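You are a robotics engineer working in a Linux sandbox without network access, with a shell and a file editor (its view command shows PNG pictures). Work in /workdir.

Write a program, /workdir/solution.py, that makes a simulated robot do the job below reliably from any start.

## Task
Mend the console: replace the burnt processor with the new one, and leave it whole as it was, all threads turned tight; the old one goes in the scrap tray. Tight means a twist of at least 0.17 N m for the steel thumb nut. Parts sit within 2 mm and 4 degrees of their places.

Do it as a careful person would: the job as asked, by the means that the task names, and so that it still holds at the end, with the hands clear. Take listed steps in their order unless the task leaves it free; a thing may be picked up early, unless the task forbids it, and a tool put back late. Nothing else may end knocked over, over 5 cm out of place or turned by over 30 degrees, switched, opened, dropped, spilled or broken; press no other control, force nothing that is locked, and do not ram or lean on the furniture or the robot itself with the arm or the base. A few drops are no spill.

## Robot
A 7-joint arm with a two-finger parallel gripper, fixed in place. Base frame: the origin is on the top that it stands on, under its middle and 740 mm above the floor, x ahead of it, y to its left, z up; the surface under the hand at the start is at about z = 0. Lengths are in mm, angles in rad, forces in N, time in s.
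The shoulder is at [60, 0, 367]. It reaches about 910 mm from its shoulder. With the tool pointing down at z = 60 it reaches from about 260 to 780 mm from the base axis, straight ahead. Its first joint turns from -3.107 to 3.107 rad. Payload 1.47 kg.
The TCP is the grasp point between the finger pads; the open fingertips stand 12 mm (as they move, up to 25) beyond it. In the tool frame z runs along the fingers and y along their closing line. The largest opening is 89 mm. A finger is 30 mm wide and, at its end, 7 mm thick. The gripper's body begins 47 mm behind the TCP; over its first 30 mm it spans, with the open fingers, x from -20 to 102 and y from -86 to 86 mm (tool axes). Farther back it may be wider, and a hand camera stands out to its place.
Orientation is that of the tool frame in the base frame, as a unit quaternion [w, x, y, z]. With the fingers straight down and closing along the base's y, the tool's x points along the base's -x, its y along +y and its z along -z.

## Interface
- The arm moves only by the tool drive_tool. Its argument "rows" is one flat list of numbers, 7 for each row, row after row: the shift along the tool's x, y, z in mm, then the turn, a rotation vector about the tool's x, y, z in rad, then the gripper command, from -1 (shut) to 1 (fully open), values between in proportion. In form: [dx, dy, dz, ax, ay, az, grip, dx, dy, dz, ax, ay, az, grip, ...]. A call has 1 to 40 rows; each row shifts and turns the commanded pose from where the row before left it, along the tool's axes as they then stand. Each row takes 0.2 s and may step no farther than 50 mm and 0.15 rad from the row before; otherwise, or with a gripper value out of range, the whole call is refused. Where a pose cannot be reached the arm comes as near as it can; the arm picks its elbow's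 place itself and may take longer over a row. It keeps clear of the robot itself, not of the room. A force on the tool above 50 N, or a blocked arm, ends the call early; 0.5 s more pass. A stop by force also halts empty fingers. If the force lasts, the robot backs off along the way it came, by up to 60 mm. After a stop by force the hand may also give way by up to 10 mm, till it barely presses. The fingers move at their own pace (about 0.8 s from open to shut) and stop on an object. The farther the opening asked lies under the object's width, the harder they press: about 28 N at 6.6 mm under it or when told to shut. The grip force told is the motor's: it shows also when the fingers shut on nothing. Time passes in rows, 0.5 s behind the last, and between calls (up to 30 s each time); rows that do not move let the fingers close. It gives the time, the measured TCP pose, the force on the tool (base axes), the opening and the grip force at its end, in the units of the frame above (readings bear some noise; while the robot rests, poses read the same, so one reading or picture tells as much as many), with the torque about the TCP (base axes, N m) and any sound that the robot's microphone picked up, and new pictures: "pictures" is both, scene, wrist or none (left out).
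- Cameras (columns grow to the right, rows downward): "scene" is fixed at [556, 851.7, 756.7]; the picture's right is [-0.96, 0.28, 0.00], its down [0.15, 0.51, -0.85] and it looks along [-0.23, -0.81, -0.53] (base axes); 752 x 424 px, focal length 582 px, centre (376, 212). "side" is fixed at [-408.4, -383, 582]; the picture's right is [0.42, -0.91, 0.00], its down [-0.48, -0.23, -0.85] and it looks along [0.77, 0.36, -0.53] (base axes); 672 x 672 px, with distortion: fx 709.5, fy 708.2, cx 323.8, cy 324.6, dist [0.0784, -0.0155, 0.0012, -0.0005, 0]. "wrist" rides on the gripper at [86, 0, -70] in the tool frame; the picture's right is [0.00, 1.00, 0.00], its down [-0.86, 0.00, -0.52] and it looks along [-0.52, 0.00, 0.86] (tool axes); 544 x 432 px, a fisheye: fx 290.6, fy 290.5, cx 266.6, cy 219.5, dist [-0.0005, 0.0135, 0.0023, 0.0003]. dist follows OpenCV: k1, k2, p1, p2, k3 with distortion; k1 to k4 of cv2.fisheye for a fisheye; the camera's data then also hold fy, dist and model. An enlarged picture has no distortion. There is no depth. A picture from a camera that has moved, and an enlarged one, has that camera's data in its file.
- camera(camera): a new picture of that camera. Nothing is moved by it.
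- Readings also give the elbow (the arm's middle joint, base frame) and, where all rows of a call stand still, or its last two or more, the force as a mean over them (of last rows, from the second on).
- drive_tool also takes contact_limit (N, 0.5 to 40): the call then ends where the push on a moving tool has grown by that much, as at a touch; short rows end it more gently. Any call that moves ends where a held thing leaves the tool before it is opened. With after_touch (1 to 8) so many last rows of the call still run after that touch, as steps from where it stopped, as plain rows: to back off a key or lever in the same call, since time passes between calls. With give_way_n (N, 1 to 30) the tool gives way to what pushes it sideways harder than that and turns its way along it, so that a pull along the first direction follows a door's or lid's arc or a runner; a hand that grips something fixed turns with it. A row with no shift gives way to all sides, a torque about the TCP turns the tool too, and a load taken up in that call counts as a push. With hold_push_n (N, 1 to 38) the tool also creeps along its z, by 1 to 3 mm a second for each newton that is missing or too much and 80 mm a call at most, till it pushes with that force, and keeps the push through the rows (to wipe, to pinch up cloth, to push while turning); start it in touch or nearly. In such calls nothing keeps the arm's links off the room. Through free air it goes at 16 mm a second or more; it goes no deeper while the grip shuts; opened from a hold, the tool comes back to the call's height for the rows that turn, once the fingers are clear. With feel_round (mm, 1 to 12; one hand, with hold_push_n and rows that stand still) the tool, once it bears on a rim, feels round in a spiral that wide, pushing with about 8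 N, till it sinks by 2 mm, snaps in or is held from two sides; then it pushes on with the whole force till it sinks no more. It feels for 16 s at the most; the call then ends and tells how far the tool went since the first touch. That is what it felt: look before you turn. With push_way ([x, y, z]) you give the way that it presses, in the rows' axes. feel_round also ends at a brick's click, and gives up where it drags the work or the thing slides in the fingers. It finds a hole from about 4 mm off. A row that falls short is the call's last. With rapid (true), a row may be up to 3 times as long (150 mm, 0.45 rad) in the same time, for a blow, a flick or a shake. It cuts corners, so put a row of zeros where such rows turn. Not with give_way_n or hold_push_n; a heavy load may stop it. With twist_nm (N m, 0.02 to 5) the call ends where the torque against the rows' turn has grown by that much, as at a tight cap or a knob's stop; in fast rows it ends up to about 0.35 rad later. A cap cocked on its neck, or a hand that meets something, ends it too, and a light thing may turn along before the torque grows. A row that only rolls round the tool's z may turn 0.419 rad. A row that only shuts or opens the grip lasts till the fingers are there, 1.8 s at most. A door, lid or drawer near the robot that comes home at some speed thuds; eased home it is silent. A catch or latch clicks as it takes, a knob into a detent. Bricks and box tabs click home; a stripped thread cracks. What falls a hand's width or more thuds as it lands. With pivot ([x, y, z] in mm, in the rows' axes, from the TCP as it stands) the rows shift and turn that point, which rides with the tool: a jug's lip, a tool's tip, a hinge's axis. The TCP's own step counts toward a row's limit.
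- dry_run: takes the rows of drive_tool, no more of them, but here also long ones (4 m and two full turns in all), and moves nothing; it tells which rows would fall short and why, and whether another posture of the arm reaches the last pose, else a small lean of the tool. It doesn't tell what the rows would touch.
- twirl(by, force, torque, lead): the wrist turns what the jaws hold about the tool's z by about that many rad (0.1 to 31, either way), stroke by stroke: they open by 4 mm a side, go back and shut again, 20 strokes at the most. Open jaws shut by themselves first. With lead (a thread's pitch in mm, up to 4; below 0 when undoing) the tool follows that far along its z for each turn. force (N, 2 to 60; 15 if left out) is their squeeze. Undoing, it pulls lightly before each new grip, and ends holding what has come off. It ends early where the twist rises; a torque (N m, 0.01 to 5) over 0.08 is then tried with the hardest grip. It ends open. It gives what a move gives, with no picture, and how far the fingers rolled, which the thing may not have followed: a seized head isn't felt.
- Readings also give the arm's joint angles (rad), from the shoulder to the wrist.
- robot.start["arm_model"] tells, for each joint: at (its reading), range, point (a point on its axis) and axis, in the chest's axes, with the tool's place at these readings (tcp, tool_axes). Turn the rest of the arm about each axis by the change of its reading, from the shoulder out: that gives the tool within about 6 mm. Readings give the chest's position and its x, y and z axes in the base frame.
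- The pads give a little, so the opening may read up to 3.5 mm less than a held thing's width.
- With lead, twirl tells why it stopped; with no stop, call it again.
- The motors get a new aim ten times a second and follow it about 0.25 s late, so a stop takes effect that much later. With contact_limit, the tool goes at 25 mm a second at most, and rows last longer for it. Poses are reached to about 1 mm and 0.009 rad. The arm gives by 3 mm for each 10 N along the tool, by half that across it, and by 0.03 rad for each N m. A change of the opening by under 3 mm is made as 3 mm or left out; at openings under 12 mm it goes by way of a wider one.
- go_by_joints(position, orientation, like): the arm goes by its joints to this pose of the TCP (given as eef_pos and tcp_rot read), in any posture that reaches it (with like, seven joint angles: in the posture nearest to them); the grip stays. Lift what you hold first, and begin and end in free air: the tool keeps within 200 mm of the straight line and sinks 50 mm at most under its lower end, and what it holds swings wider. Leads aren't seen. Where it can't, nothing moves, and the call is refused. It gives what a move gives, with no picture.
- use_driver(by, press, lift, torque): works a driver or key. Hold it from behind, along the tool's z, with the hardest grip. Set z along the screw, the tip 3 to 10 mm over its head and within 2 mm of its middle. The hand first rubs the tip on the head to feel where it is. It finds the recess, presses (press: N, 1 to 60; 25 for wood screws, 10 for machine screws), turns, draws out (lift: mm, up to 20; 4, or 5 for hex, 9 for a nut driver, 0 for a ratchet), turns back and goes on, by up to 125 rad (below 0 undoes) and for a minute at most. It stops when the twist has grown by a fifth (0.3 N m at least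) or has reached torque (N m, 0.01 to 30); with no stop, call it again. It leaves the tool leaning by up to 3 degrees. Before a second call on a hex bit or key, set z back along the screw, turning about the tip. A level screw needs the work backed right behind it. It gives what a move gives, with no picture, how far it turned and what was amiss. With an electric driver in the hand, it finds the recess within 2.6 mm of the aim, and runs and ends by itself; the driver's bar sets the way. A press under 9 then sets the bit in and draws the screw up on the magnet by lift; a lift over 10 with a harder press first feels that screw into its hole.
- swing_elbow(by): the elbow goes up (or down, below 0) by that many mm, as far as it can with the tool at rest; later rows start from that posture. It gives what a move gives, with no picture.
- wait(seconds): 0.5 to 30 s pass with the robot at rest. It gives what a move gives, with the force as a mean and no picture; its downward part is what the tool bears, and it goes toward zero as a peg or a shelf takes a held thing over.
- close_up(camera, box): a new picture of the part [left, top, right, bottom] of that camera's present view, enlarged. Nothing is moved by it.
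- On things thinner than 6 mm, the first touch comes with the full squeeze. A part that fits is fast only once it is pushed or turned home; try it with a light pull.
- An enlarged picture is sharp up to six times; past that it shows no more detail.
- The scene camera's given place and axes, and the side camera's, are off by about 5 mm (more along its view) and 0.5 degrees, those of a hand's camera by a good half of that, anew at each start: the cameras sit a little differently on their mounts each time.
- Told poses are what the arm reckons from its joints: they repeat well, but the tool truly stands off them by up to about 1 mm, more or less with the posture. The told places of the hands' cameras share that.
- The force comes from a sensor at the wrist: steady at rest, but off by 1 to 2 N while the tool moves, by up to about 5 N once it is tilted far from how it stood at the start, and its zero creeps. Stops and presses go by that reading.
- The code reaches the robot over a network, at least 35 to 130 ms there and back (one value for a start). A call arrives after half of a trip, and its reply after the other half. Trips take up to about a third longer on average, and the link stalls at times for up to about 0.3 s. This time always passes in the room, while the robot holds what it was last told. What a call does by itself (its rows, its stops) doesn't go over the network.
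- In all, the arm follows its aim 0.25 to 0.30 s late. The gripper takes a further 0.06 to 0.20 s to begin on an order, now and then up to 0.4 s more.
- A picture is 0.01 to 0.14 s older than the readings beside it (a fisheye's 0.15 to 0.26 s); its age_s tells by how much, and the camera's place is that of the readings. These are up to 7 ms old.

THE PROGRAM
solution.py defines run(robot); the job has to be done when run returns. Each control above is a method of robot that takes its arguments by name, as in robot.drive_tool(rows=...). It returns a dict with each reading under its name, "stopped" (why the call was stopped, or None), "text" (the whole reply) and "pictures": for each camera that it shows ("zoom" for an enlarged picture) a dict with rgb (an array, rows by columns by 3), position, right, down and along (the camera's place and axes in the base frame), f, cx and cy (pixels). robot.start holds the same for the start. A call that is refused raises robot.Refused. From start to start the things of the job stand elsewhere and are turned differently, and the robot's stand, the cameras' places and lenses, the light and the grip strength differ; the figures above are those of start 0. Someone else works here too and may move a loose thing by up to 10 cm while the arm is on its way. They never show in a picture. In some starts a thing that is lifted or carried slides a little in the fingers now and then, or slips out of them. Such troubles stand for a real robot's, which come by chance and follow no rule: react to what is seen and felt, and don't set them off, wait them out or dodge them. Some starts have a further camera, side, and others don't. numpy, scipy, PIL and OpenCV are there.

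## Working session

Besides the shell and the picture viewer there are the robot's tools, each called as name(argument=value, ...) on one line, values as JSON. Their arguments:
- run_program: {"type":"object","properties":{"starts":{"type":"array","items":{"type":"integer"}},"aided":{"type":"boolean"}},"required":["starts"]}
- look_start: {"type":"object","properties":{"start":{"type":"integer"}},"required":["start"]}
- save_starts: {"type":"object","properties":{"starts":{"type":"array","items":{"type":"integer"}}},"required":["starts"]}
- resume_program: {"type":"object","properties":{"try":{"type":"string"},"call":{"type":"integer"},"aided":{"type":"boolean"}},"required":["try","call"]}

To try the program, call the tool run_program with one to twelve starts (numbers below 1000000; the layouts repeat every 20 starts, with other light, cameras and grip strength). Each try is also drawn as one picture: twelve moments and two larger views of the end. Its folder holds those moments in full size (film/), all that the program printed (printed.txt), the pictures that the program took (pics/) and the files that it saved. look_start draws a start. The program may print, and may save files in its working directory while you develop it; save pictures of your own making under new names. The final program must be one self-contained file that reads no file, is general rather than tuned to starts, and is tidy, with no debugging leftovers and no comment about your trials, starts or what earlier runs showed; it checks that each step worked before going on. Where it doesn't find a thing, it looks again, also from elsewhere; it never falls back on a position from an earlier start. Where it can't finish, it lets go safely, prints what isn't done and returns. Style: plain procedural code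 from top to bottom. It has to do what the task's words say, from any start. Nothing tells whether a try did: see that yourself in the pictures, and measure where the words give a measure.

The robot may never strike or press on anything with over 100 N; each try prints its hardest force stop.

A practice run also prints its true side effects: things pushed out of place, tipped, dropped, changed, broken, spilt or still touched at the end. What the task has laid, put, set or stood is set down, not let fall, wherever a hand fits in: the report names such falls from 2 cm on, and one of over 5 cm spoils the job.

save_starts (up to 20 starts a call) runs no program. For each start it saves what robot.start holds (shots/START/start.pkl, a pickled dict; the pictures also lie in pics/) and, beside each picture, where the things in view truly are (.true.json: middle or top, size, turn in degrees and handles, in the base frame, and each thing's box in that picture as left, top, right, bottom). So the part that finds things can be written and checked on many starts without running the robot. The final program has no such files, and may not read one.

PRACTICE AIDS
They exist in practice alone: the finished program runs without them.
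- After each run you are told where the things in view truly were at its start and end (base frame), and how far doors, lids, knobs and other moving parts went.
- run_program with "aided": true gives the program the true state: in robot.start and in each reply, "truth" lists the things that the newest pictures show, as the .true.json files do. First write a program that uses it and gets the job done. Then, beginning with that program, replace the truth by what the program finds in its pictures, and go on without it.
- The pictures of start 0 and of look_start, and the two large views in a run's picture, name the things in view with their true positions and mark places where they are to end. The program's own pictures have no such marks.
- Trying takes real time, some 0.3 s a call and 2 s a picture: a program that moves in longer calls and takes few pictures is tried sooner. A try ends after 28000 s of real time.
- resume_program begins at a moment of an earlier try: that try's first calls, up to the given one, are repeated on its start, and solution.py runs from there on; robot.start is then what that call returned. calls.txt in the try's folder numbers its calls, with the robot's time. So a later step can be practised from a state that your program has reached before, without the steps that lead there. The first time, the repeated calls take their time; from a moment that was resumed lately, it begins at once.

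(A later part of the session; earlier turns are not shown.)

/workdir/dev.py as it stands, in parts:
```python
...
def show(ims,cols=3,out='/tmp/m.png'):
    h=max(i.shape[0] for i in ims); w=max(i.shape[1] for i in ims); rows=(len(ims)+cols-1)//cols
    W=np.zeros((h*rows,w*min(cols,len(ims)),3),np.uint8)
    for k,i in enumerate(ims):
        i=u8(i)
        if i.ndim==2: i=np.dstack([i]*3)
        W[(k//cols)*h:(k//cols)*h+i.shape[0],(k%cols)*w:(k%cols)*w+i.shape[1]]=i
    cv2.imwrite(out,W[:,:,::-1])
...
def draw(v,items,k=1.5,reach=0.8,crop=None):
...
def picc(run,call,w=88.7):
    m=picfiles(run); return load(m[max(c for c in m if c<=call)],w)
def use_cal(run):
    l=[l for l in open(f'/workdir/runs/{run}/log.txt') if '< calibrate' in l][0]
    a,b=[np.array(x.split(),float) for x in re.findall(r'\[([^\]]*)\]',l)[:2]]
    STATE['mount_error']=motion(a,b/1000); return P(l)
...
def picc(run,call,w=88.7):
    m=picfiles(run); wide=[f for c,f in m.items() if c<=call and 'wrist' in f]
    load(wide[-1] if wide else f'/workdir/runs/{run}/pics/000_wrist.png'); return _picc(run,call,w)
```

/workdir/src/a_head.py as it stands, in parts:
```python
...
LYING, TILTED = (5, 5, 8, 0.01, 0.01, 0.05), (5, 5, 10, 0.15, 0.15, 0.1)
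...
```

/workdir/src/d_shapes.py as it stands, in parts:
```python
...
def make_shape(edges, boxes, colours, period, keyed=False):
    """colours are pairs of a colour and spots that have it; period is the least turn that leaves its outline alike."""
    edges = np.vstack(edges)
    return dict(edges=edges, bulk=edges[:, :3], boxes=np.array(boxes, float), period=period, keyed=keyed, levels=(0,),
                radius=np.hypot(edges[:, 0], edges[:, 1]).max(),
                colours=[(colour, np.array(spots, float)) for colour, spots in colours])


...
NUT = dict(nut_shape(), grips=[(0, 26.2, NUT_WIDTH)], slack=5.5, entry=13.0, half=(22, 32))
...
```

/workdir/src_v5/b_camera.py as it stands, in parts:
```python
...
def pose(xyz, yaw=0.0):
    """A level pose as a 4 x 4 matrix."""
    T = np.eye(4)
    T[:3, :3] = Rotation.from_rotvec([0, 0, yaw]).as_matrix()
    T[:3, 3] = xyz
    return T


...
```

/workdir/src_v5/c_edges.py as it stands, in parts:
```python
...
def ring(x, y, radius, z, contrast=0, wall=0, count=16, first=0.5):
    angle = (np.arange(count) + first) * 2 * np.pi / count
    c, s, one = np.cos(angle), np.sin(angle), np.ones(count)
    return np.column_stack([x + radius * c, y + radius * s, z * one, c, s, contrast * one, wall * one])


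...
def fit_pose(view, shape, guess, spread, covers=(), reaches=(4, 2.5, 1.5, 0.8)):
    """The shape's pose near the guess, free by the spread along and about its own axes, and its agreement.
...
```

```bash
cd /workdir && cat src/b_camera.py src/c_edges.py; cat dev.py; grep -n -A12 "left the tool" runs/027_start176/log.txt | grep -v "< sight" | cut -c1-200
```

```text
# ---------------------------------------------------------------- poses and cameras

def wrap(angle, period=2 * np.pi):
    return (angle + period / 2) % period - period / 2


def pose(xyz, yaw=0.0):
    """A level pose as a 4 x 4 matrix."""
    T = np.eye(4)
    T[:3, :3] = Rotation.from_rotvec([0, 0, yaw]).as_matrix()
    T[:3, 3] = xyz
    return T


def raised(T, by):
    return pose([0, 0, by]) @ T


def motion(shift=(0, 0, 0), turn=(0, 0, 0)):
    T = np.eye(4)
    T[:3, :3] = Rotation.from_rotvec(turn).as_matrix()
    T[:3, 3] = shift
    return T


def yaw_of(T):
    return np.arctan2(T[1, 0], T[0, 0])


def tilt_of(T):
    return np.arccos(np.clip(T[2, 2], -1, 1))


def distance(A, B):
    """How far apart two poses lie, seen from above."""
    return np.linalg.norm(A[:2, 3] - B[:2, 3])


def apply(T, points):
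    return np.asarray(points, float) @ T[:3, :3].T + T[:3, 3]


def make_view(picture, on_hand):
    """A picture with its told camera pose, balanced so that its greyish parts are a middle grey.

    An enlarged picture may show too little grey, so it takes its colour cast from the last whole one.
    """
    rgb = picture["rgb"].astype(np.float32)
    few = rgb[::4, ::4].reshape(-1, 3)
    greyish = few[(few.min(1) > 0.75 * few.max(1)) & (few.max(1) > 70)]
    grey = np.median(greyish, 0) if len(greyish) > 0.03 * len(few) else np.full(3, 140.0)
    if picture.get("model") == "fisheye":
        STATE["cast"] = grey / grey.mean()
    rgb *= 140 / (grey.mean() * STATE["cast"] if on_hand else grey)
    T = np.eye(4)
    axes = np.column_stack([picture["right"], picture["down"], picture["along"]])
    T[:3, :3] = Rotation.from_matrix(axes).as_matrix()
    T[:3, 3] = picture["position"]
    return dict(picture, rgb=rgb, told=T, on_hand=on_hand, hand=[])


def camera_pose(view):
    return view["told"] @ STATE["mount_error"] if view["on_hand"] else view["told"]


def project(view, points):
    """Pixels of points of the base frame; points behind the camera land far outside."""
    local = apply(np.linalg.inv(camera_pose(view)), points)
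    depth = np.maximum(local[..., 2], 1e-3)
    x, y = local[..., 0] / depth, local[..., 1] / depth
    r2 = x * x + y * y
    k = view.get("dist")
    if view.get("model") == "fisheye":
        r = np.sqrt(r2) + 1e-9
        t = np.arctan(r)
        scale = t * (1 + k[0] * t ** 2 + k[1] * t ** 4 + k[2] * t ** 6 + k[3] * t ** 8) / r
        x, y = x * scale, y * scale
    elif k is not None:
        r2 = np.minimum(r2, 1.5)
        scale = 1 + k[0] * r2 + k[1] * r2 ** 2 + k[4] * r2 ** 3
        x, y = (x * scale + 2 * k[2] * x * y + k[3] * (r2 + 2 * x * x),
                y * scale + k[2] * (r2 + 2 * y * y) + 2 * k[3] * x * y)
    pixels = np.stack([view["f"] * x + view["cx"], view.get("fy", view["f"]) * y + view["cy"]], -1)
    pixels[local[..., 2] < 1] = -1e4
    return np.clip(pixels, -1e4, 1e4)


def grid_points(frame, half, step, z):
    """Points of a grid at the height z of a frame: columns along its x, rows along its y."""
    x, y = np.meshgrid(np.arange(-half[0], half[0] + step / 2, step), np.arange(-half[1], half[1] + step / 2, step))
    return apply(frame, np.stack([x, y, np.full(x.shape, z)], -1))


def sample(image, pixels):
    pixels = pixels.astype(np.float32)
    return cv2.remap(image, pixels[..., 0], pixels[..., 1], cv2.INTER_LINEAR, borderMode=cv2.BORDER_REPLICATE)


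def inside(view, pixels):
    height, width = view["rgb"].shape[:2]
    return (pixels[..., 0] > 2) & (pixels[..., 0] < width - 3) & (pixels[..., 1] > 2) & (pixels[..., 1] < height - 3)


def behind(view, points, bodies):
    """Which points the camera sees only through a box of the bodies, each a pair of boxes and their pose."""
    covered = np.zeros(len(points), bool)
    for boxes, T in bodies:
        back = np.linalg.inv(T)
        start = apply(back, points)[:, None]
        ray = apply(back, camera_pose(view)[:3, 3]) - start + 1e-9
        ray /= np.linalg.norm(ray, axis=2, keepdims=True)
        a, b = (boxes[:, 0::2] - start) / ray, (boxes[:, 1::2] - start) / ray
        covered |= (np.maximum(a, b).min(2) > np.maximum(np.minimum(a, b).max(2), 0) + 0.6).any(1)
    return covered


def top_view(view, frame, half, step, z):
    """The picture as seen from straight above on the level z, and where the hand leaves it clear."""
    points = grid_points(frame, half, step, z)
    pixels = project(view, points)
    few = cv2.resize(points, (100, 100))
    hidden = behind(view, few.reshape(-1, 3), view["hand"]).reshape(100, 100).astype(np.float32)
    return sample(view["rgb"], pixels), inside(view, pixels) & (cv2.resize(hidden, points.shape[1::-1]) < 0.1)


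def has_colour(rgb, colour):
    hue, spread, least, most = COLOURS[colour]
    hsv = cv2.cvtColor(cv2.GaussianBlur(rgb, (0, 0), 0.8) / 255, cv2.COLOR_RGB2HSV)
    return (np.abs(wrap(hsv[..., 0] - hue, 360)) <= spread) & (hsv[..., 1] >= least) & (hsv[..., 1] <= most)
# ---------------------------------------------------------------- matching shapes to pictures

def line(start, end, z, contrast=0, wall=0, gap=2.5):
    """Points along a level edge, the inside to its left: x, y, z, outward normal, contrast and wall rule.

    contrast is 1 where the inside is the brighter side, -1 where it is the darker one, else 0.
    wall is 1 for an edge that counts only while its wall faces the camera, -1 only while it doesn't, else 0.
    """
    start, way = np.array(start, float), np.subtract(end, start)
    length = np.hypot(*way)
    count = max(1, int(length / gap))
    xy = start + np.outer((np.arange(count) + 1) / (count + 1), way)
    return np.hstack([xy, np.tile([z, way[1] / length, -way[0] / length, contrast, wall], (count, 1))])


def outline(corners, z, contrast=0, wall=0, gap=2.5):
    return np.vstack([line(a, b, z, contrast, wall, gap) for a, b in zip(corners, [*corners[1:], corners[0]])])


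def silhouette(corners, bottom, top, contrast=0, gap=2.5):
    return np.vstack([outline(corners, top, contrast, -1, gap), outline(corners, bottom, contrast, 1, gap)])


def rectangle(x, y, half_x, half_y):
    return [(x + half_x, y - half_y), (x + half_x, y + half_y), (x - half_x, y + half_y), (x - half_x, y - half_y)]


def ring(x, y, radius, z, contrast=0, wall=0, count=16, first=0.5):
    angle = (np.arange(count) + first) * 2 * np.pi / count
    c, s, one = np.cos(angle), np.sin(angle), np.ones(count)
    return np.column_stack([x + radius * c, y + radius * s, z * one, c, s, contrast * one, wall * one])


def edges_in_sight(view, shape, T, covers=()):
    """The indices of the shape's edge points that the view shows when the shape stands at T."""
    edges = shape["edges"]
    eye = apply(np.linalg.inv(T), camera_pose(view)[:3, 3])
    facing = np.sum((eye[:2] - edges[:, :2]) * edges[:, 3:5], 1)
    points = apply(T, edges[:, :3])
    seen = (edges[:, 6] * facing >= 0) & inside(view, project(view, points))
    return np.flatnonzero(seen & ~behind(view, points, [(shape["boxes"], T), *view["hand"], *covers]))


def gradients(rgb, blur):
    soft = cv2.GaussianBlur(rgb, (0, 0), blur)
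    return cv2.Sobel(soft, -1, 1, 0) / 8, cv2.Sobel(soft, -1, 0, 1) / 8


def match_edges(view, shape, T, reach, covers=()):
    """Looks across each edge point in sight, up to reach mm, for the picture's edge."""
    if "slopes" not in view:
        view["slopes"] = gradients(view["rgb"], 0.8)
    index = edges_in_sight(view, shape, T, covers)
    edges = shape["edges"][index]
    normal = np.column_stack([edges[:, 3:5], np.zeros(len(edges))])
    at = project(view, apply(T, edges[:, :3]))
    along = project(view, apply(T, edges[:, :3] + 0.1 * np.cross([0, 0, 1], normal))) - at
    along /= np.linalg.norm(along, axis=1, keepdims=True) + 1e-12
    across = along[:, ::-1] * [1, -1]
    outward = np.sum((project(view, apply(T, edges[:, :3] + 0.1 * normal)) - at) * across, 1) / 0.1
    across *= np.sign(outward)[:, None]
    match = dict(view=view, index=index, across=across, pixel=at, found=np.zeros(len(index), bool),
                 per_mm=np.abs(outward) + 1e-6)
    if len(index) == 0:
        return match
    span = np.maximum(reach * match["per_mm"], 1.5)[:, None]
    steps = np.arange(-np.ceil(span.max()) - 1, np.ceil(span.max()) + 1.1, 0.5)
    pixels = at[:, None] + steps[None, :, None] * across[:, None]
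    gx, gy = (sum(sample(g, pixels + k * along[:, None]) for k in (-1, 0, 1)) / 3 for g in view["slopes"])
    rise = gx * across[:, None, :1] + gy * across[:, None, 1:]
    slant = gx * along[:, None, :1] + gy * along[:, None, 1:]
    strength = np.linalg.norm(rise, axis=2)
    left, middle, right = strength[:, :-2], strength[:, 1:-1], strength[:, 2:]
    fits = (strength > 1.7 * np.linalg.norm(slant, axis=2)) & (rise.sum(2) * edges[:, 5:6] <= 0)
    peak = (middle >= left) & (middle > right) & (middle > WEAKEST_EDGE) & fits[:, 1:-1] & (np.abs(steps[1:-1]) <= span)
    merit = peak * middle / (middle + 12) * np.exp(-(steps[1:-1] / span) ** 2)
    row, best = np.arange(len(index)), merit.argmax(1)
    a, b, c = left[row, best], middle[row, best], right[row, best]
    offset = steps[best + 1] + 0.25 * (c - a) / np.maximum(2 * b - a - c, 1e-6)
    match["found"] = merit[row, best] > 0
    match["pixel"] = at + (offset * match["found"])[:, None] * across
    return match


def edge_gaps(match, shape, T):
    """How many pixels each found edge lies off the shape at T."""
    found = match["found"]
    at = project(match["view"], apply(T, shape["edges"][match["index"][found], :3]))
    return np.sum((at - match["pixel"][found]) * match["across"][found], 1)


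def robust_fit(gaps, x, spread, tolerance):
    """Gauss-Newton on gaps(x), with outliers weighed down and x held near 0 by its spread."""
    x, spread = np.array(x, float), np.array(spread, float)
    for _ in range(4):
        r = gaps(x)
        if len(r) == 0:
            break
        slopes = np.stack([(gaps(x + step) - r) / 1e-3 for step in 1e-3 * np.diag(spread)], 1)
        scale = max(tolerance, np.median(np.abs(r)))
        weight = 1 / (1 + (r / (2 * scale)) ** 2) ** 2 / (3 * scale) ** 2
        x -= spread * np.linalg.solve(slopes.T @ (slopes * weight[:, None]) + np.eye(len(x)),
                                      slopes.T @ (weight * r) + x / spread)
    return x


def agreement(view, shape, T, covers=()):
    """The share of the shape's edges in sight that the picture confirms; 0 if too few are in sight."""
    match = match_edges(view, shape, T, 0.7, covers)
    close = np.abs(edge_gaps(match, shape, T)) < np.maximum(0.5 * match["per_mm"][match["found"]], 0.9)
    return close.sum() / max(len(match["index"]), 0.25 * len(shape["edges"]))


def fit_pose(view, shape, guess, spread, covers=(), reaches=(4, 2.5, 1.5, 0.8)):
    """The shape's pose near the guess, free by the spread along and about its own axes, and its agreement.

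    Blur and bevels make a thing look a little larger or smaller, so its size is left slightly free as well.
    """
    def sized(x):
        return guess @ motion(x[:3], x[3:6]) @ np.diag([1 + x[6], 1 + x[6], 1, 1])

    x = np.zeros(7)
    for reach in reaches:
        match = match_edges(view, shape, sized(x), reach, covers)
        x = robust_fit(lambda x: edge_gaps(match, shape, sized(x)), x, (*spread, 0.15 / shape["radius"]), 0.3)
    return guess @ motion(x[:3], x[3:6]), agreement(view, shape, sized(x), covers)


def edge_field(view, frame, half, step, z):
    """The picture's edges as seen from above on the level z: two planes for their line, two for their brighter side."""
    rgb, seen = top_view(view, frame, half, step / 2, z)
    gx, gy = (g[::2, ::2] * 2 / step for g in gradients(rgb, 1.3))
    energy = np.sum(gx * gx + gy * gy, 2) + 25
    planes = [np.sum(gx * gx - gy * gy, 2) / energy, np.sum(2 * gx * gy, 2) / energy,
              gx.sum(2) / np.sqrt(3 * energy), gy.sum(2) / np.sqrt(3 * energy)]
    return [(plane * seen[::2, ::2]).astype(np.float32) for plane in planes]


def shifted_sum(planes, offsets, weights, margin):
    """For each cell inside the margin, the weighted sum of the planes at these offsets from it."""
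    size = len(planes[0]) - 2 * margin
    total = np.zeros((size, size), np.float32)
    for (col, row), shares in zip(np.round(offsets).astype(int) + margin, weights):
        for plane, share in zip(planes, shares):
            if share:
                cv2.scaleAdd(plane[row:row + size, col:col + size], float(share), total, total)
    return total


def scan(view, shape, frame, reach, yaws, count=4):
    """The likeliest poses of the shape in the frame's plane, within reach and turned from it by one of the yaws."""
    step = 1.0 if reach <= 60 else 2.0 if reach <= 350 else 4.0
    edges = shape["edges"][shape["edges"][:, 6] <= 0]
    edges = edges[np.random.default_rng(0).permutation(len(edges))[:110]]
    level = np.round(edges[:, 2] / 3)
    groups = [edges[level == k] for k in np.unique(level) if np.mean(level == k) > 0.08]
    margin = int(shape["radius"] / step + 2)
    reach = step * np.ceil(reach / step)
    half = (reach + margin * step,) * 2
    fields = [edge_field(view, frame, half, step, group[:, 2].mean()) for group in groups]
    hues, leeway = [], np.ones((2 * int(0.08 * shape["radius"] / step) + 1,) * 2, np.uint8)
    for colour, spots in shape["colours"]:
        rgb, seen = top_view(view, frame, half, step, spots[:, 2].mean())
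        hues.append(cv2.dilate((has_colour(rgb, colour) & seen).astype(np.float32), leeway))
    scores = []
    for yaw in yaws:
        turn, score = pose([0, 0, 0], yaw)[:2, :2].T, 0
        for group, field in zip(groups, fields):
            (nx, ny), contrast = (group[:, 3:5] @ turn).T, group[:, 5]
            weights = np.column_stack([nx * nx - ny * ny, 2 * nx * ny, -contrast * nx, -contrast * ny])
            weights /= (1 + 0.5 * np.abs(contrast[:, None])) * sum(map(len, groups))
            score += shifted_sum(field, group[:, :2] @ turn / step, weights, margin)
        for (_, spots), hue in zip(shape["colours"], hues):
            share = shifted_sum([hue], spots[:, :2] @ turn / step, np.full((len(spots), 1), 1 / len(spots)), margin)
            score *= 0.2 + 0.8 * share
        scores.append(score)
    best, turned = np.max(scores, 0), np.argmax(scores, 0)
    poses = []
    for _ in range(count):
        _, top, _, (col, row) = cv2.minMaxLoc(best)
        if top < 0.05:
            break
        poses.append(frame @ pose([col * step - reach, row * step - reach, 0], yaws[turned[row, col]]))
        cv2.circle(best, (col, row), 4, 0, -1)
    return poses
import glob,json,time,pickle,sys
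for _f in sorted(glob.glob('/workdir/src/[a-h]_*.py')): exec(compile(open(_f).read(),_f,'exec'))
STATE['mount_error']=np.eye(4)
def load(path,w=88.7):
    p=json.load(open(path[:-4]+'.json'))
    for k in('position','right','down','along'): p[k]=np.array(p[k],float)
    p['rgb']=cv2.imread(path)[:,:,::-1].copy()
    hand=p.get('model')=='fisheye' or (p['rgb'].shape[1]==544)
    v=make_view(p,hand); v['path']=path
    v['hand']=[]
    if hand:
        v['tool']=v['told']@np.linalg.inv(MOUNT); v['hand']=[(hand_boxes(w),v['tool'])]
    return v
_s=np.sin(np.radians(31.2)); _c=np.cos(np.radians(31.2))
MOUNT=np.array([[0,-_c,-_s,86.2],[1,0,0,0],[0,-_s,_c,-69.8],[0,0,0,1.]])
def truth(s):
    th={}
    for f in sorted(glob.glob(f'/workdir/shots/{s%20}/pics/*.true.json')):
        for t in json.load(open(f))['things']:
            if 'centre' in t or 'top' in t: th.setdefault(t['name'],t)
    return th
def true_console(s):
    f=truth(s)['cooling fan']; return pose([*f['centre'][:2],0],np.radians(f['yaw']+180))
def u8(x): return np.clip(x,0,255).astype(np.uint8)
def show(ims,cols=3,out='/tmp/m.png'):
    h=max(i.shape[0] for i in ims); w=max(i.shape[1] for i in ims); rows=(len(ims)+cols-1)//cols
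    W=np.zeros((h*rows,w*min(cols,len(ims)),3),np.uint8)
    for k,i in enumerate(ims):
        i=u8(i)
        if i.ndim==2: i=np.dstack([i]*3)
        W[(k//cols)*h:(k//cols)*h+i.shape[0],(k%cols)*w:(k%cols)*w+i.shape[1]]=i
    cv2.imwrite(out,W[:,:,::-1])
def gridview(v,T,half,step,z,tick=10):
    im=top_view(v,T,half,step,z)[0][::-1].copy()
    for x in range(-int(half[0]//tick)*tick,int(half[0])+1,tick):
        for y in range(-int(half[1]//tick)*tick,int(half[1]//tick)*tick+1,tick):
            c=(int(round((x+half[0])/step)),im.shape[0]-1-int(round((y+half[1])/step)))
            cv2.drawMarker(im,c,(255,0,0) if x and y else (255,255,0),cv2.MARKER_CROSS,5)
    return im
def pic(run,n,w=88.7): return load(glob.glob(f'/workdir/runs/{run}*/pics/{n:03d}_[zw]*.png')[0],w)

def draw(v,items,k=1.5,reach=0.8,crop=None):
    im=cv2.resize(u8(v['rgb']),None,fx=k,fy=k,interpolation=cv2.INTER_CUBIC)
    for it in items:
        sh,T=it[:2]; cov=it[2] if len(it)>2 else ()
        m=match_edges(v,sh,T,reach,cov); at=project(v,apply(T,sh['edges'][m['index'],:3]))
        g=np.full(len(at),9.); g[m['found']]=np.abs(edge_gaps(m,sh,T))
        for p,e,s in zip(at,g,m['per_mm']):
            cv2.circle(im,tuple(int(x) for x in ((p+.5)*k-.5)*16),16,(0,255,255) if e<max(.9,.5*s) else (255,0,255),-1,cv2.LINE_AA,4)
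    return im if crop is None else im[int(crop[1]*k):int(crop[3]*k),int(crop[0]*k):int(crop[2]*k)]
def handmask(v,k=1):
    h,w=v['rgb'].shape[:2]; u,vv=np.meshgrid(np.arange(0,w,2),np.arange(0,h,2))
    T=camera_pose(v); P=apply(T,np.stack([(u-v['cx'])/v['f'],(vv-v['cy'])/v['f'],np.ones(u.shape)],-1).reshape(-1,3)*400)
    m=cv2.resize(behind(v,P,v['hand']).reshape(u.shape).astype(np.uint8),(w,h)); im=cv2.convertScaleAbs(v['rgb'],alpha=1.6,beta=20)
    im[cv2.morphologyEx(m,cv2.MORPH_GRADIENT,np.ones((2,2)))>0]=(255,0,0); return im
import re
def picfiles(run):
    d=glob.glob(f'/workdir/runs/{run}')[0]
    calls=[int(l.split()[0]) for l in open(d+'/calls.txt') if l.split()[-1] in('close_up','camera')]
    files=[f for f in sorted(glob.glob(d+'/pics/*.png'),key=lambda f:int(f.split('/')[-1].split('_')[0])) if '/000_' not in f]
    return dict(zip(calls,files))
def picc(run,call,w=88.7):
    m=picfiles(run); return load(m[max(c for c in m if c<=call)],w)
def use_cal(run):
    l=[l for l in open(f'/workdir/runs/{run}/log.txt') if '< calibrate' in l][0]
    a,b=[np.array(x.split(),float) for x in re.findall(r'\[([^\]]*)\]',l)[:2]]
    STATE['mount_error']=motion(a,b/1000); return P(l)
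def P(l):
    x,y,z,yw=map(float,re.search(r'P\(([-\d.]+),([-\d.]+),([-\d.]+) y([-\d.]+)',l).groups()); return pose([x,y,z],np.radians(yw))
STATE['cast']=np.ones(3)
_picc=picc
def picc(run,call,w=88.7):
    m=picfiles(run); wide=[f for c,f in m.items() if c<=call and 'wrist' in f]
    load(wide[-1] if wide else f'/workdir/runs/{run}/pics/000_wrist.png'); return _picc(run,call,w)
95: 293  436.8 ....! drive_tool {'contact_limit': 6} [391.5, -65.8, 113.6] w36.4 F[-0.4, 0.0, -0.2] j[ 0. -1.] stopped in row 5: the held thing left the tool; the commanded pose is now the measured on
96- 293  436.8 ...< lower -49.70 6 = False H(391.7,-64.8,113.6 h45.8 l0.3) F[-0.4, 0.0, -0.2] [0.99 33.44 0.00]
97- 295  440.0 ...< lower -26.60 6 = True H(391.5,-65.0,139.5 h45.8 l0.3) F[-0.4, -0.2, -0.5] 
98- 295  440.0 ..< lift fan P(391.0,-64.7,55.4 y45.6 t0.1) = False 
99- 295  440.0 .< pick fan = False 
100- 295  440.0 .> pick fan
101- 295  440.0 ....< untwist_arm 0.90 = None j[-0.2, -0.0, 0.0, 2.7, 0.0, 0.4, -1.0]
104- 300  443.5 ...< locate fan = P(391.4,-64.4,55.3 y45.1 t0.0) q[0.97, 0.97, 0.44] T[392.0, -66.0, 62.0]y-135.0t0
105- 304  448.8 ...< line_up H(391.4,-64.4,105.1 h45.1 l0.0) = None err [ 0.05 -0.29 -0.01] [-2. -1.  3.]
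106- 305  450.7 ..< reach_for fan = P(391.4,-64.4,55.3 y45.1 t0.0) H(390.9,-64.5,79.5 h45.3 l-0.0) j3 0.0
107- 308  453.5 ...< measure_held [2 2 0.20] = True [ 0.29 -0.62 24.04] [13.  1.  2.] w50.0 q[0.95]
```

```bash
cd /workdir && python3 - <<'E'
exec(open('dev.py').read())
ims=[]
for run,calls in (('027_start160',(317,319,320,151)),('022_start124',(769,)),('022_start130',(1003,)),('018_start54',(346,)),('018_start60',(344,))):
    use_cal(run)
    for c in calls:
        v=picc(run,c); print(run,c,v['path'],v['rgb'].shape); ims.append(cv2.resize(v['rgb'],(400,400)))
show(ims,4)
E
```

```text
027_start160 317 /workdir/runs/027_start160/pics/355_zoom.png (544, 544, 3)
027_start160 319 /workdir/runs/027_start160/pics/355_zoom.png (544, 544, 3)
027_start160 320 /workdir/runs/027_start160/pics/359_zoom.png (544, 544, 3)
027_start160 151 /workdir/runs/027_start160/pics/178_zoom.png (544, 544, 3)
022_start124 769 /workdir/runs/022_start124/pics/825_zoom.png (544, 544, 3)
022_start130 1003 /workdir/runs/022_start130/pics/1063_zoom.png (544, 544, 3)
018_start54 346 /workdir/runs/018_start54/pics/385_zoom.png (544, 544, 3)
018_start60 344 /workdir/runs/018_start60/pics/385_zoom.png (544, 544, 3)
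```

View /tmp/m.png

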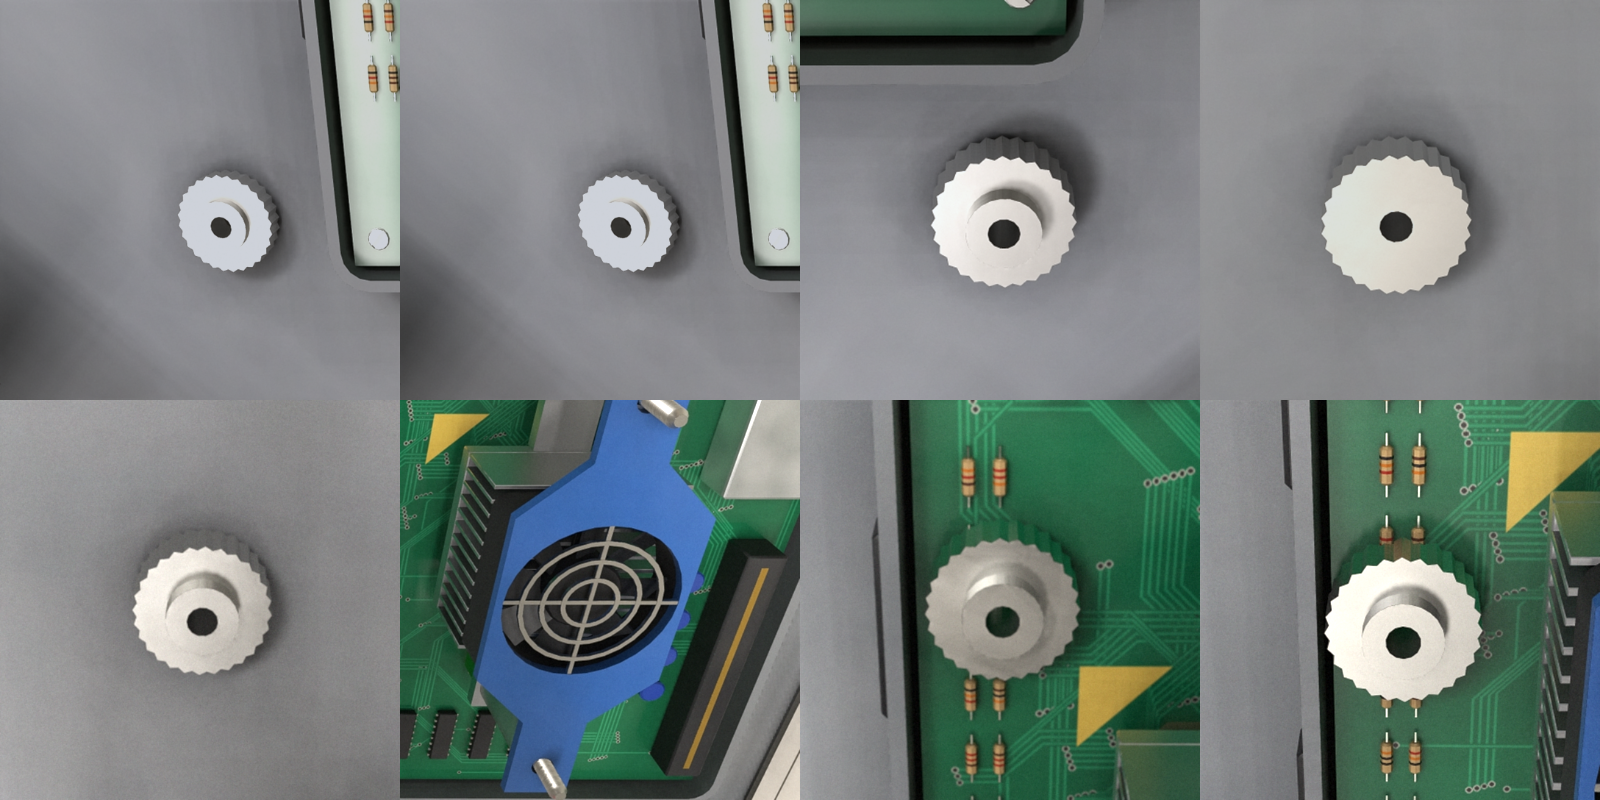

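```bash
cd /workdir && rm -rf src_v6 && cp -r src src_v6 && cat > t_up.py <<'E'
exec(open('dev.py').read())
def upturned(rh=6.0, zr=8.75, z0=0.0):
    edges = [ring(0, 0, 12.17, zr, count=48), ring(0, 0, 12.17, z0, wall=1, count=48),
             ring(0, 0, 2.72, 13, -1, count=20), ring(0, 0, rh, 13, wall=1, count=24)]
    boxes = [[-8.5, 8.5, -8.5, 8.5, 0, zr], [-4, 4, -4, 4, 0, 13]]
    return make_shape(edges, boxes, [("grey", ring(0, 0, 7.5, 13)[:, :3])], 0)
cases=[('027_start160',320,(183,-141,0),1),('027_start160',317,(183,-141,0),1),('022_start124',769,(428,318,0),1),('018_start54',346,(604,209,16.4),1),('018_start60',344,(289,-102,16.4),1),('027_start160',151,(311,37,0),0)]
ims=[]
for run,c,p,up in cases:
    use_cal(run); v=picc(run,c,38)
    out=[]
    for sh in (NUT, upturned(), upturned(6,8), upturned(5.7,8), upturned(6.3,8.3)):
        g=[pose(np.add(p,(x,y,0))) for x in (-3,0,3) for y in (-3,0,3)]
        T,q=max((fit_pose(v,sh,t,LYING) for t in g),key=lambda f:f[1]); out.append(f"q{q:.2f} {np.round(T[:3,3]-p,1)}")
        if len(out)==3: ims.append(draw(v,[(sh,T)],0.9))
    print(run,up,*out,sep=' | ')
show(ims,3)
E
python3 t_up.py
```

```text
027_start160 | 1 | q0.71 [ 0.1 -1.4 -3.7] | q0.88 [ 0.  -1.3  0.2] | q0.80 [-0.2 -1.2  0.1] | q0.79 [-0.1 -1.2  0.3] | q0.90 [-0.1 -1.3  0.3]
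027_start160 | 1 | q0.71 [ 0.8 -1.4 -2.7] | q0.86 [ 0.  -1.2 -0.8] | q0.82 [ 0.2 -1.3  0. ] | q0.82 [ 0.5 -1.4  1. ] | q0.92 [ 0.3 -1.3  0.2]
022_start124 | 1 | q0.71 [ 0.8  1.1 -2.1] | q0.94 [0.8 1.2 2.1] | q0.88 [0.9 1.3 2.9] | q0.79 [-0.1  0.2 -0.1] | q0.90 [ 0.   0.4 -0. ]
018_start54 | 1 | q0.73 [-1.2 -0.5 -2.6] | q0.92 [-1.5 -0.8  0.6] | q0.82 [-1.  -0.3  2.4] | q0.81 [-1.6 -0.9  0.7] | q0.88 [-1.5 -0.8  0.9]
018_start60 | 1 | q0.79 [ 0.2  0.7 -4. ] | q0.94 [0.4 0.9 0.5] | q0.85 [0.1 0.6 0.2] | q0.79 [ 0.   0.5 -0. ] | q0.92 [-0.   0.5 -0.4]
027_start160 | 0 | q0.94 [-0.  -1.1 -1.1] | q0.65 [ 0.4 -0.6  4.4] | q0.64 [ 0.4 -0.6  5. ] | q0.64 [ 0.4 -0.6  5.1] | q0.65 [ 0.1 -0.9  3.9]
```

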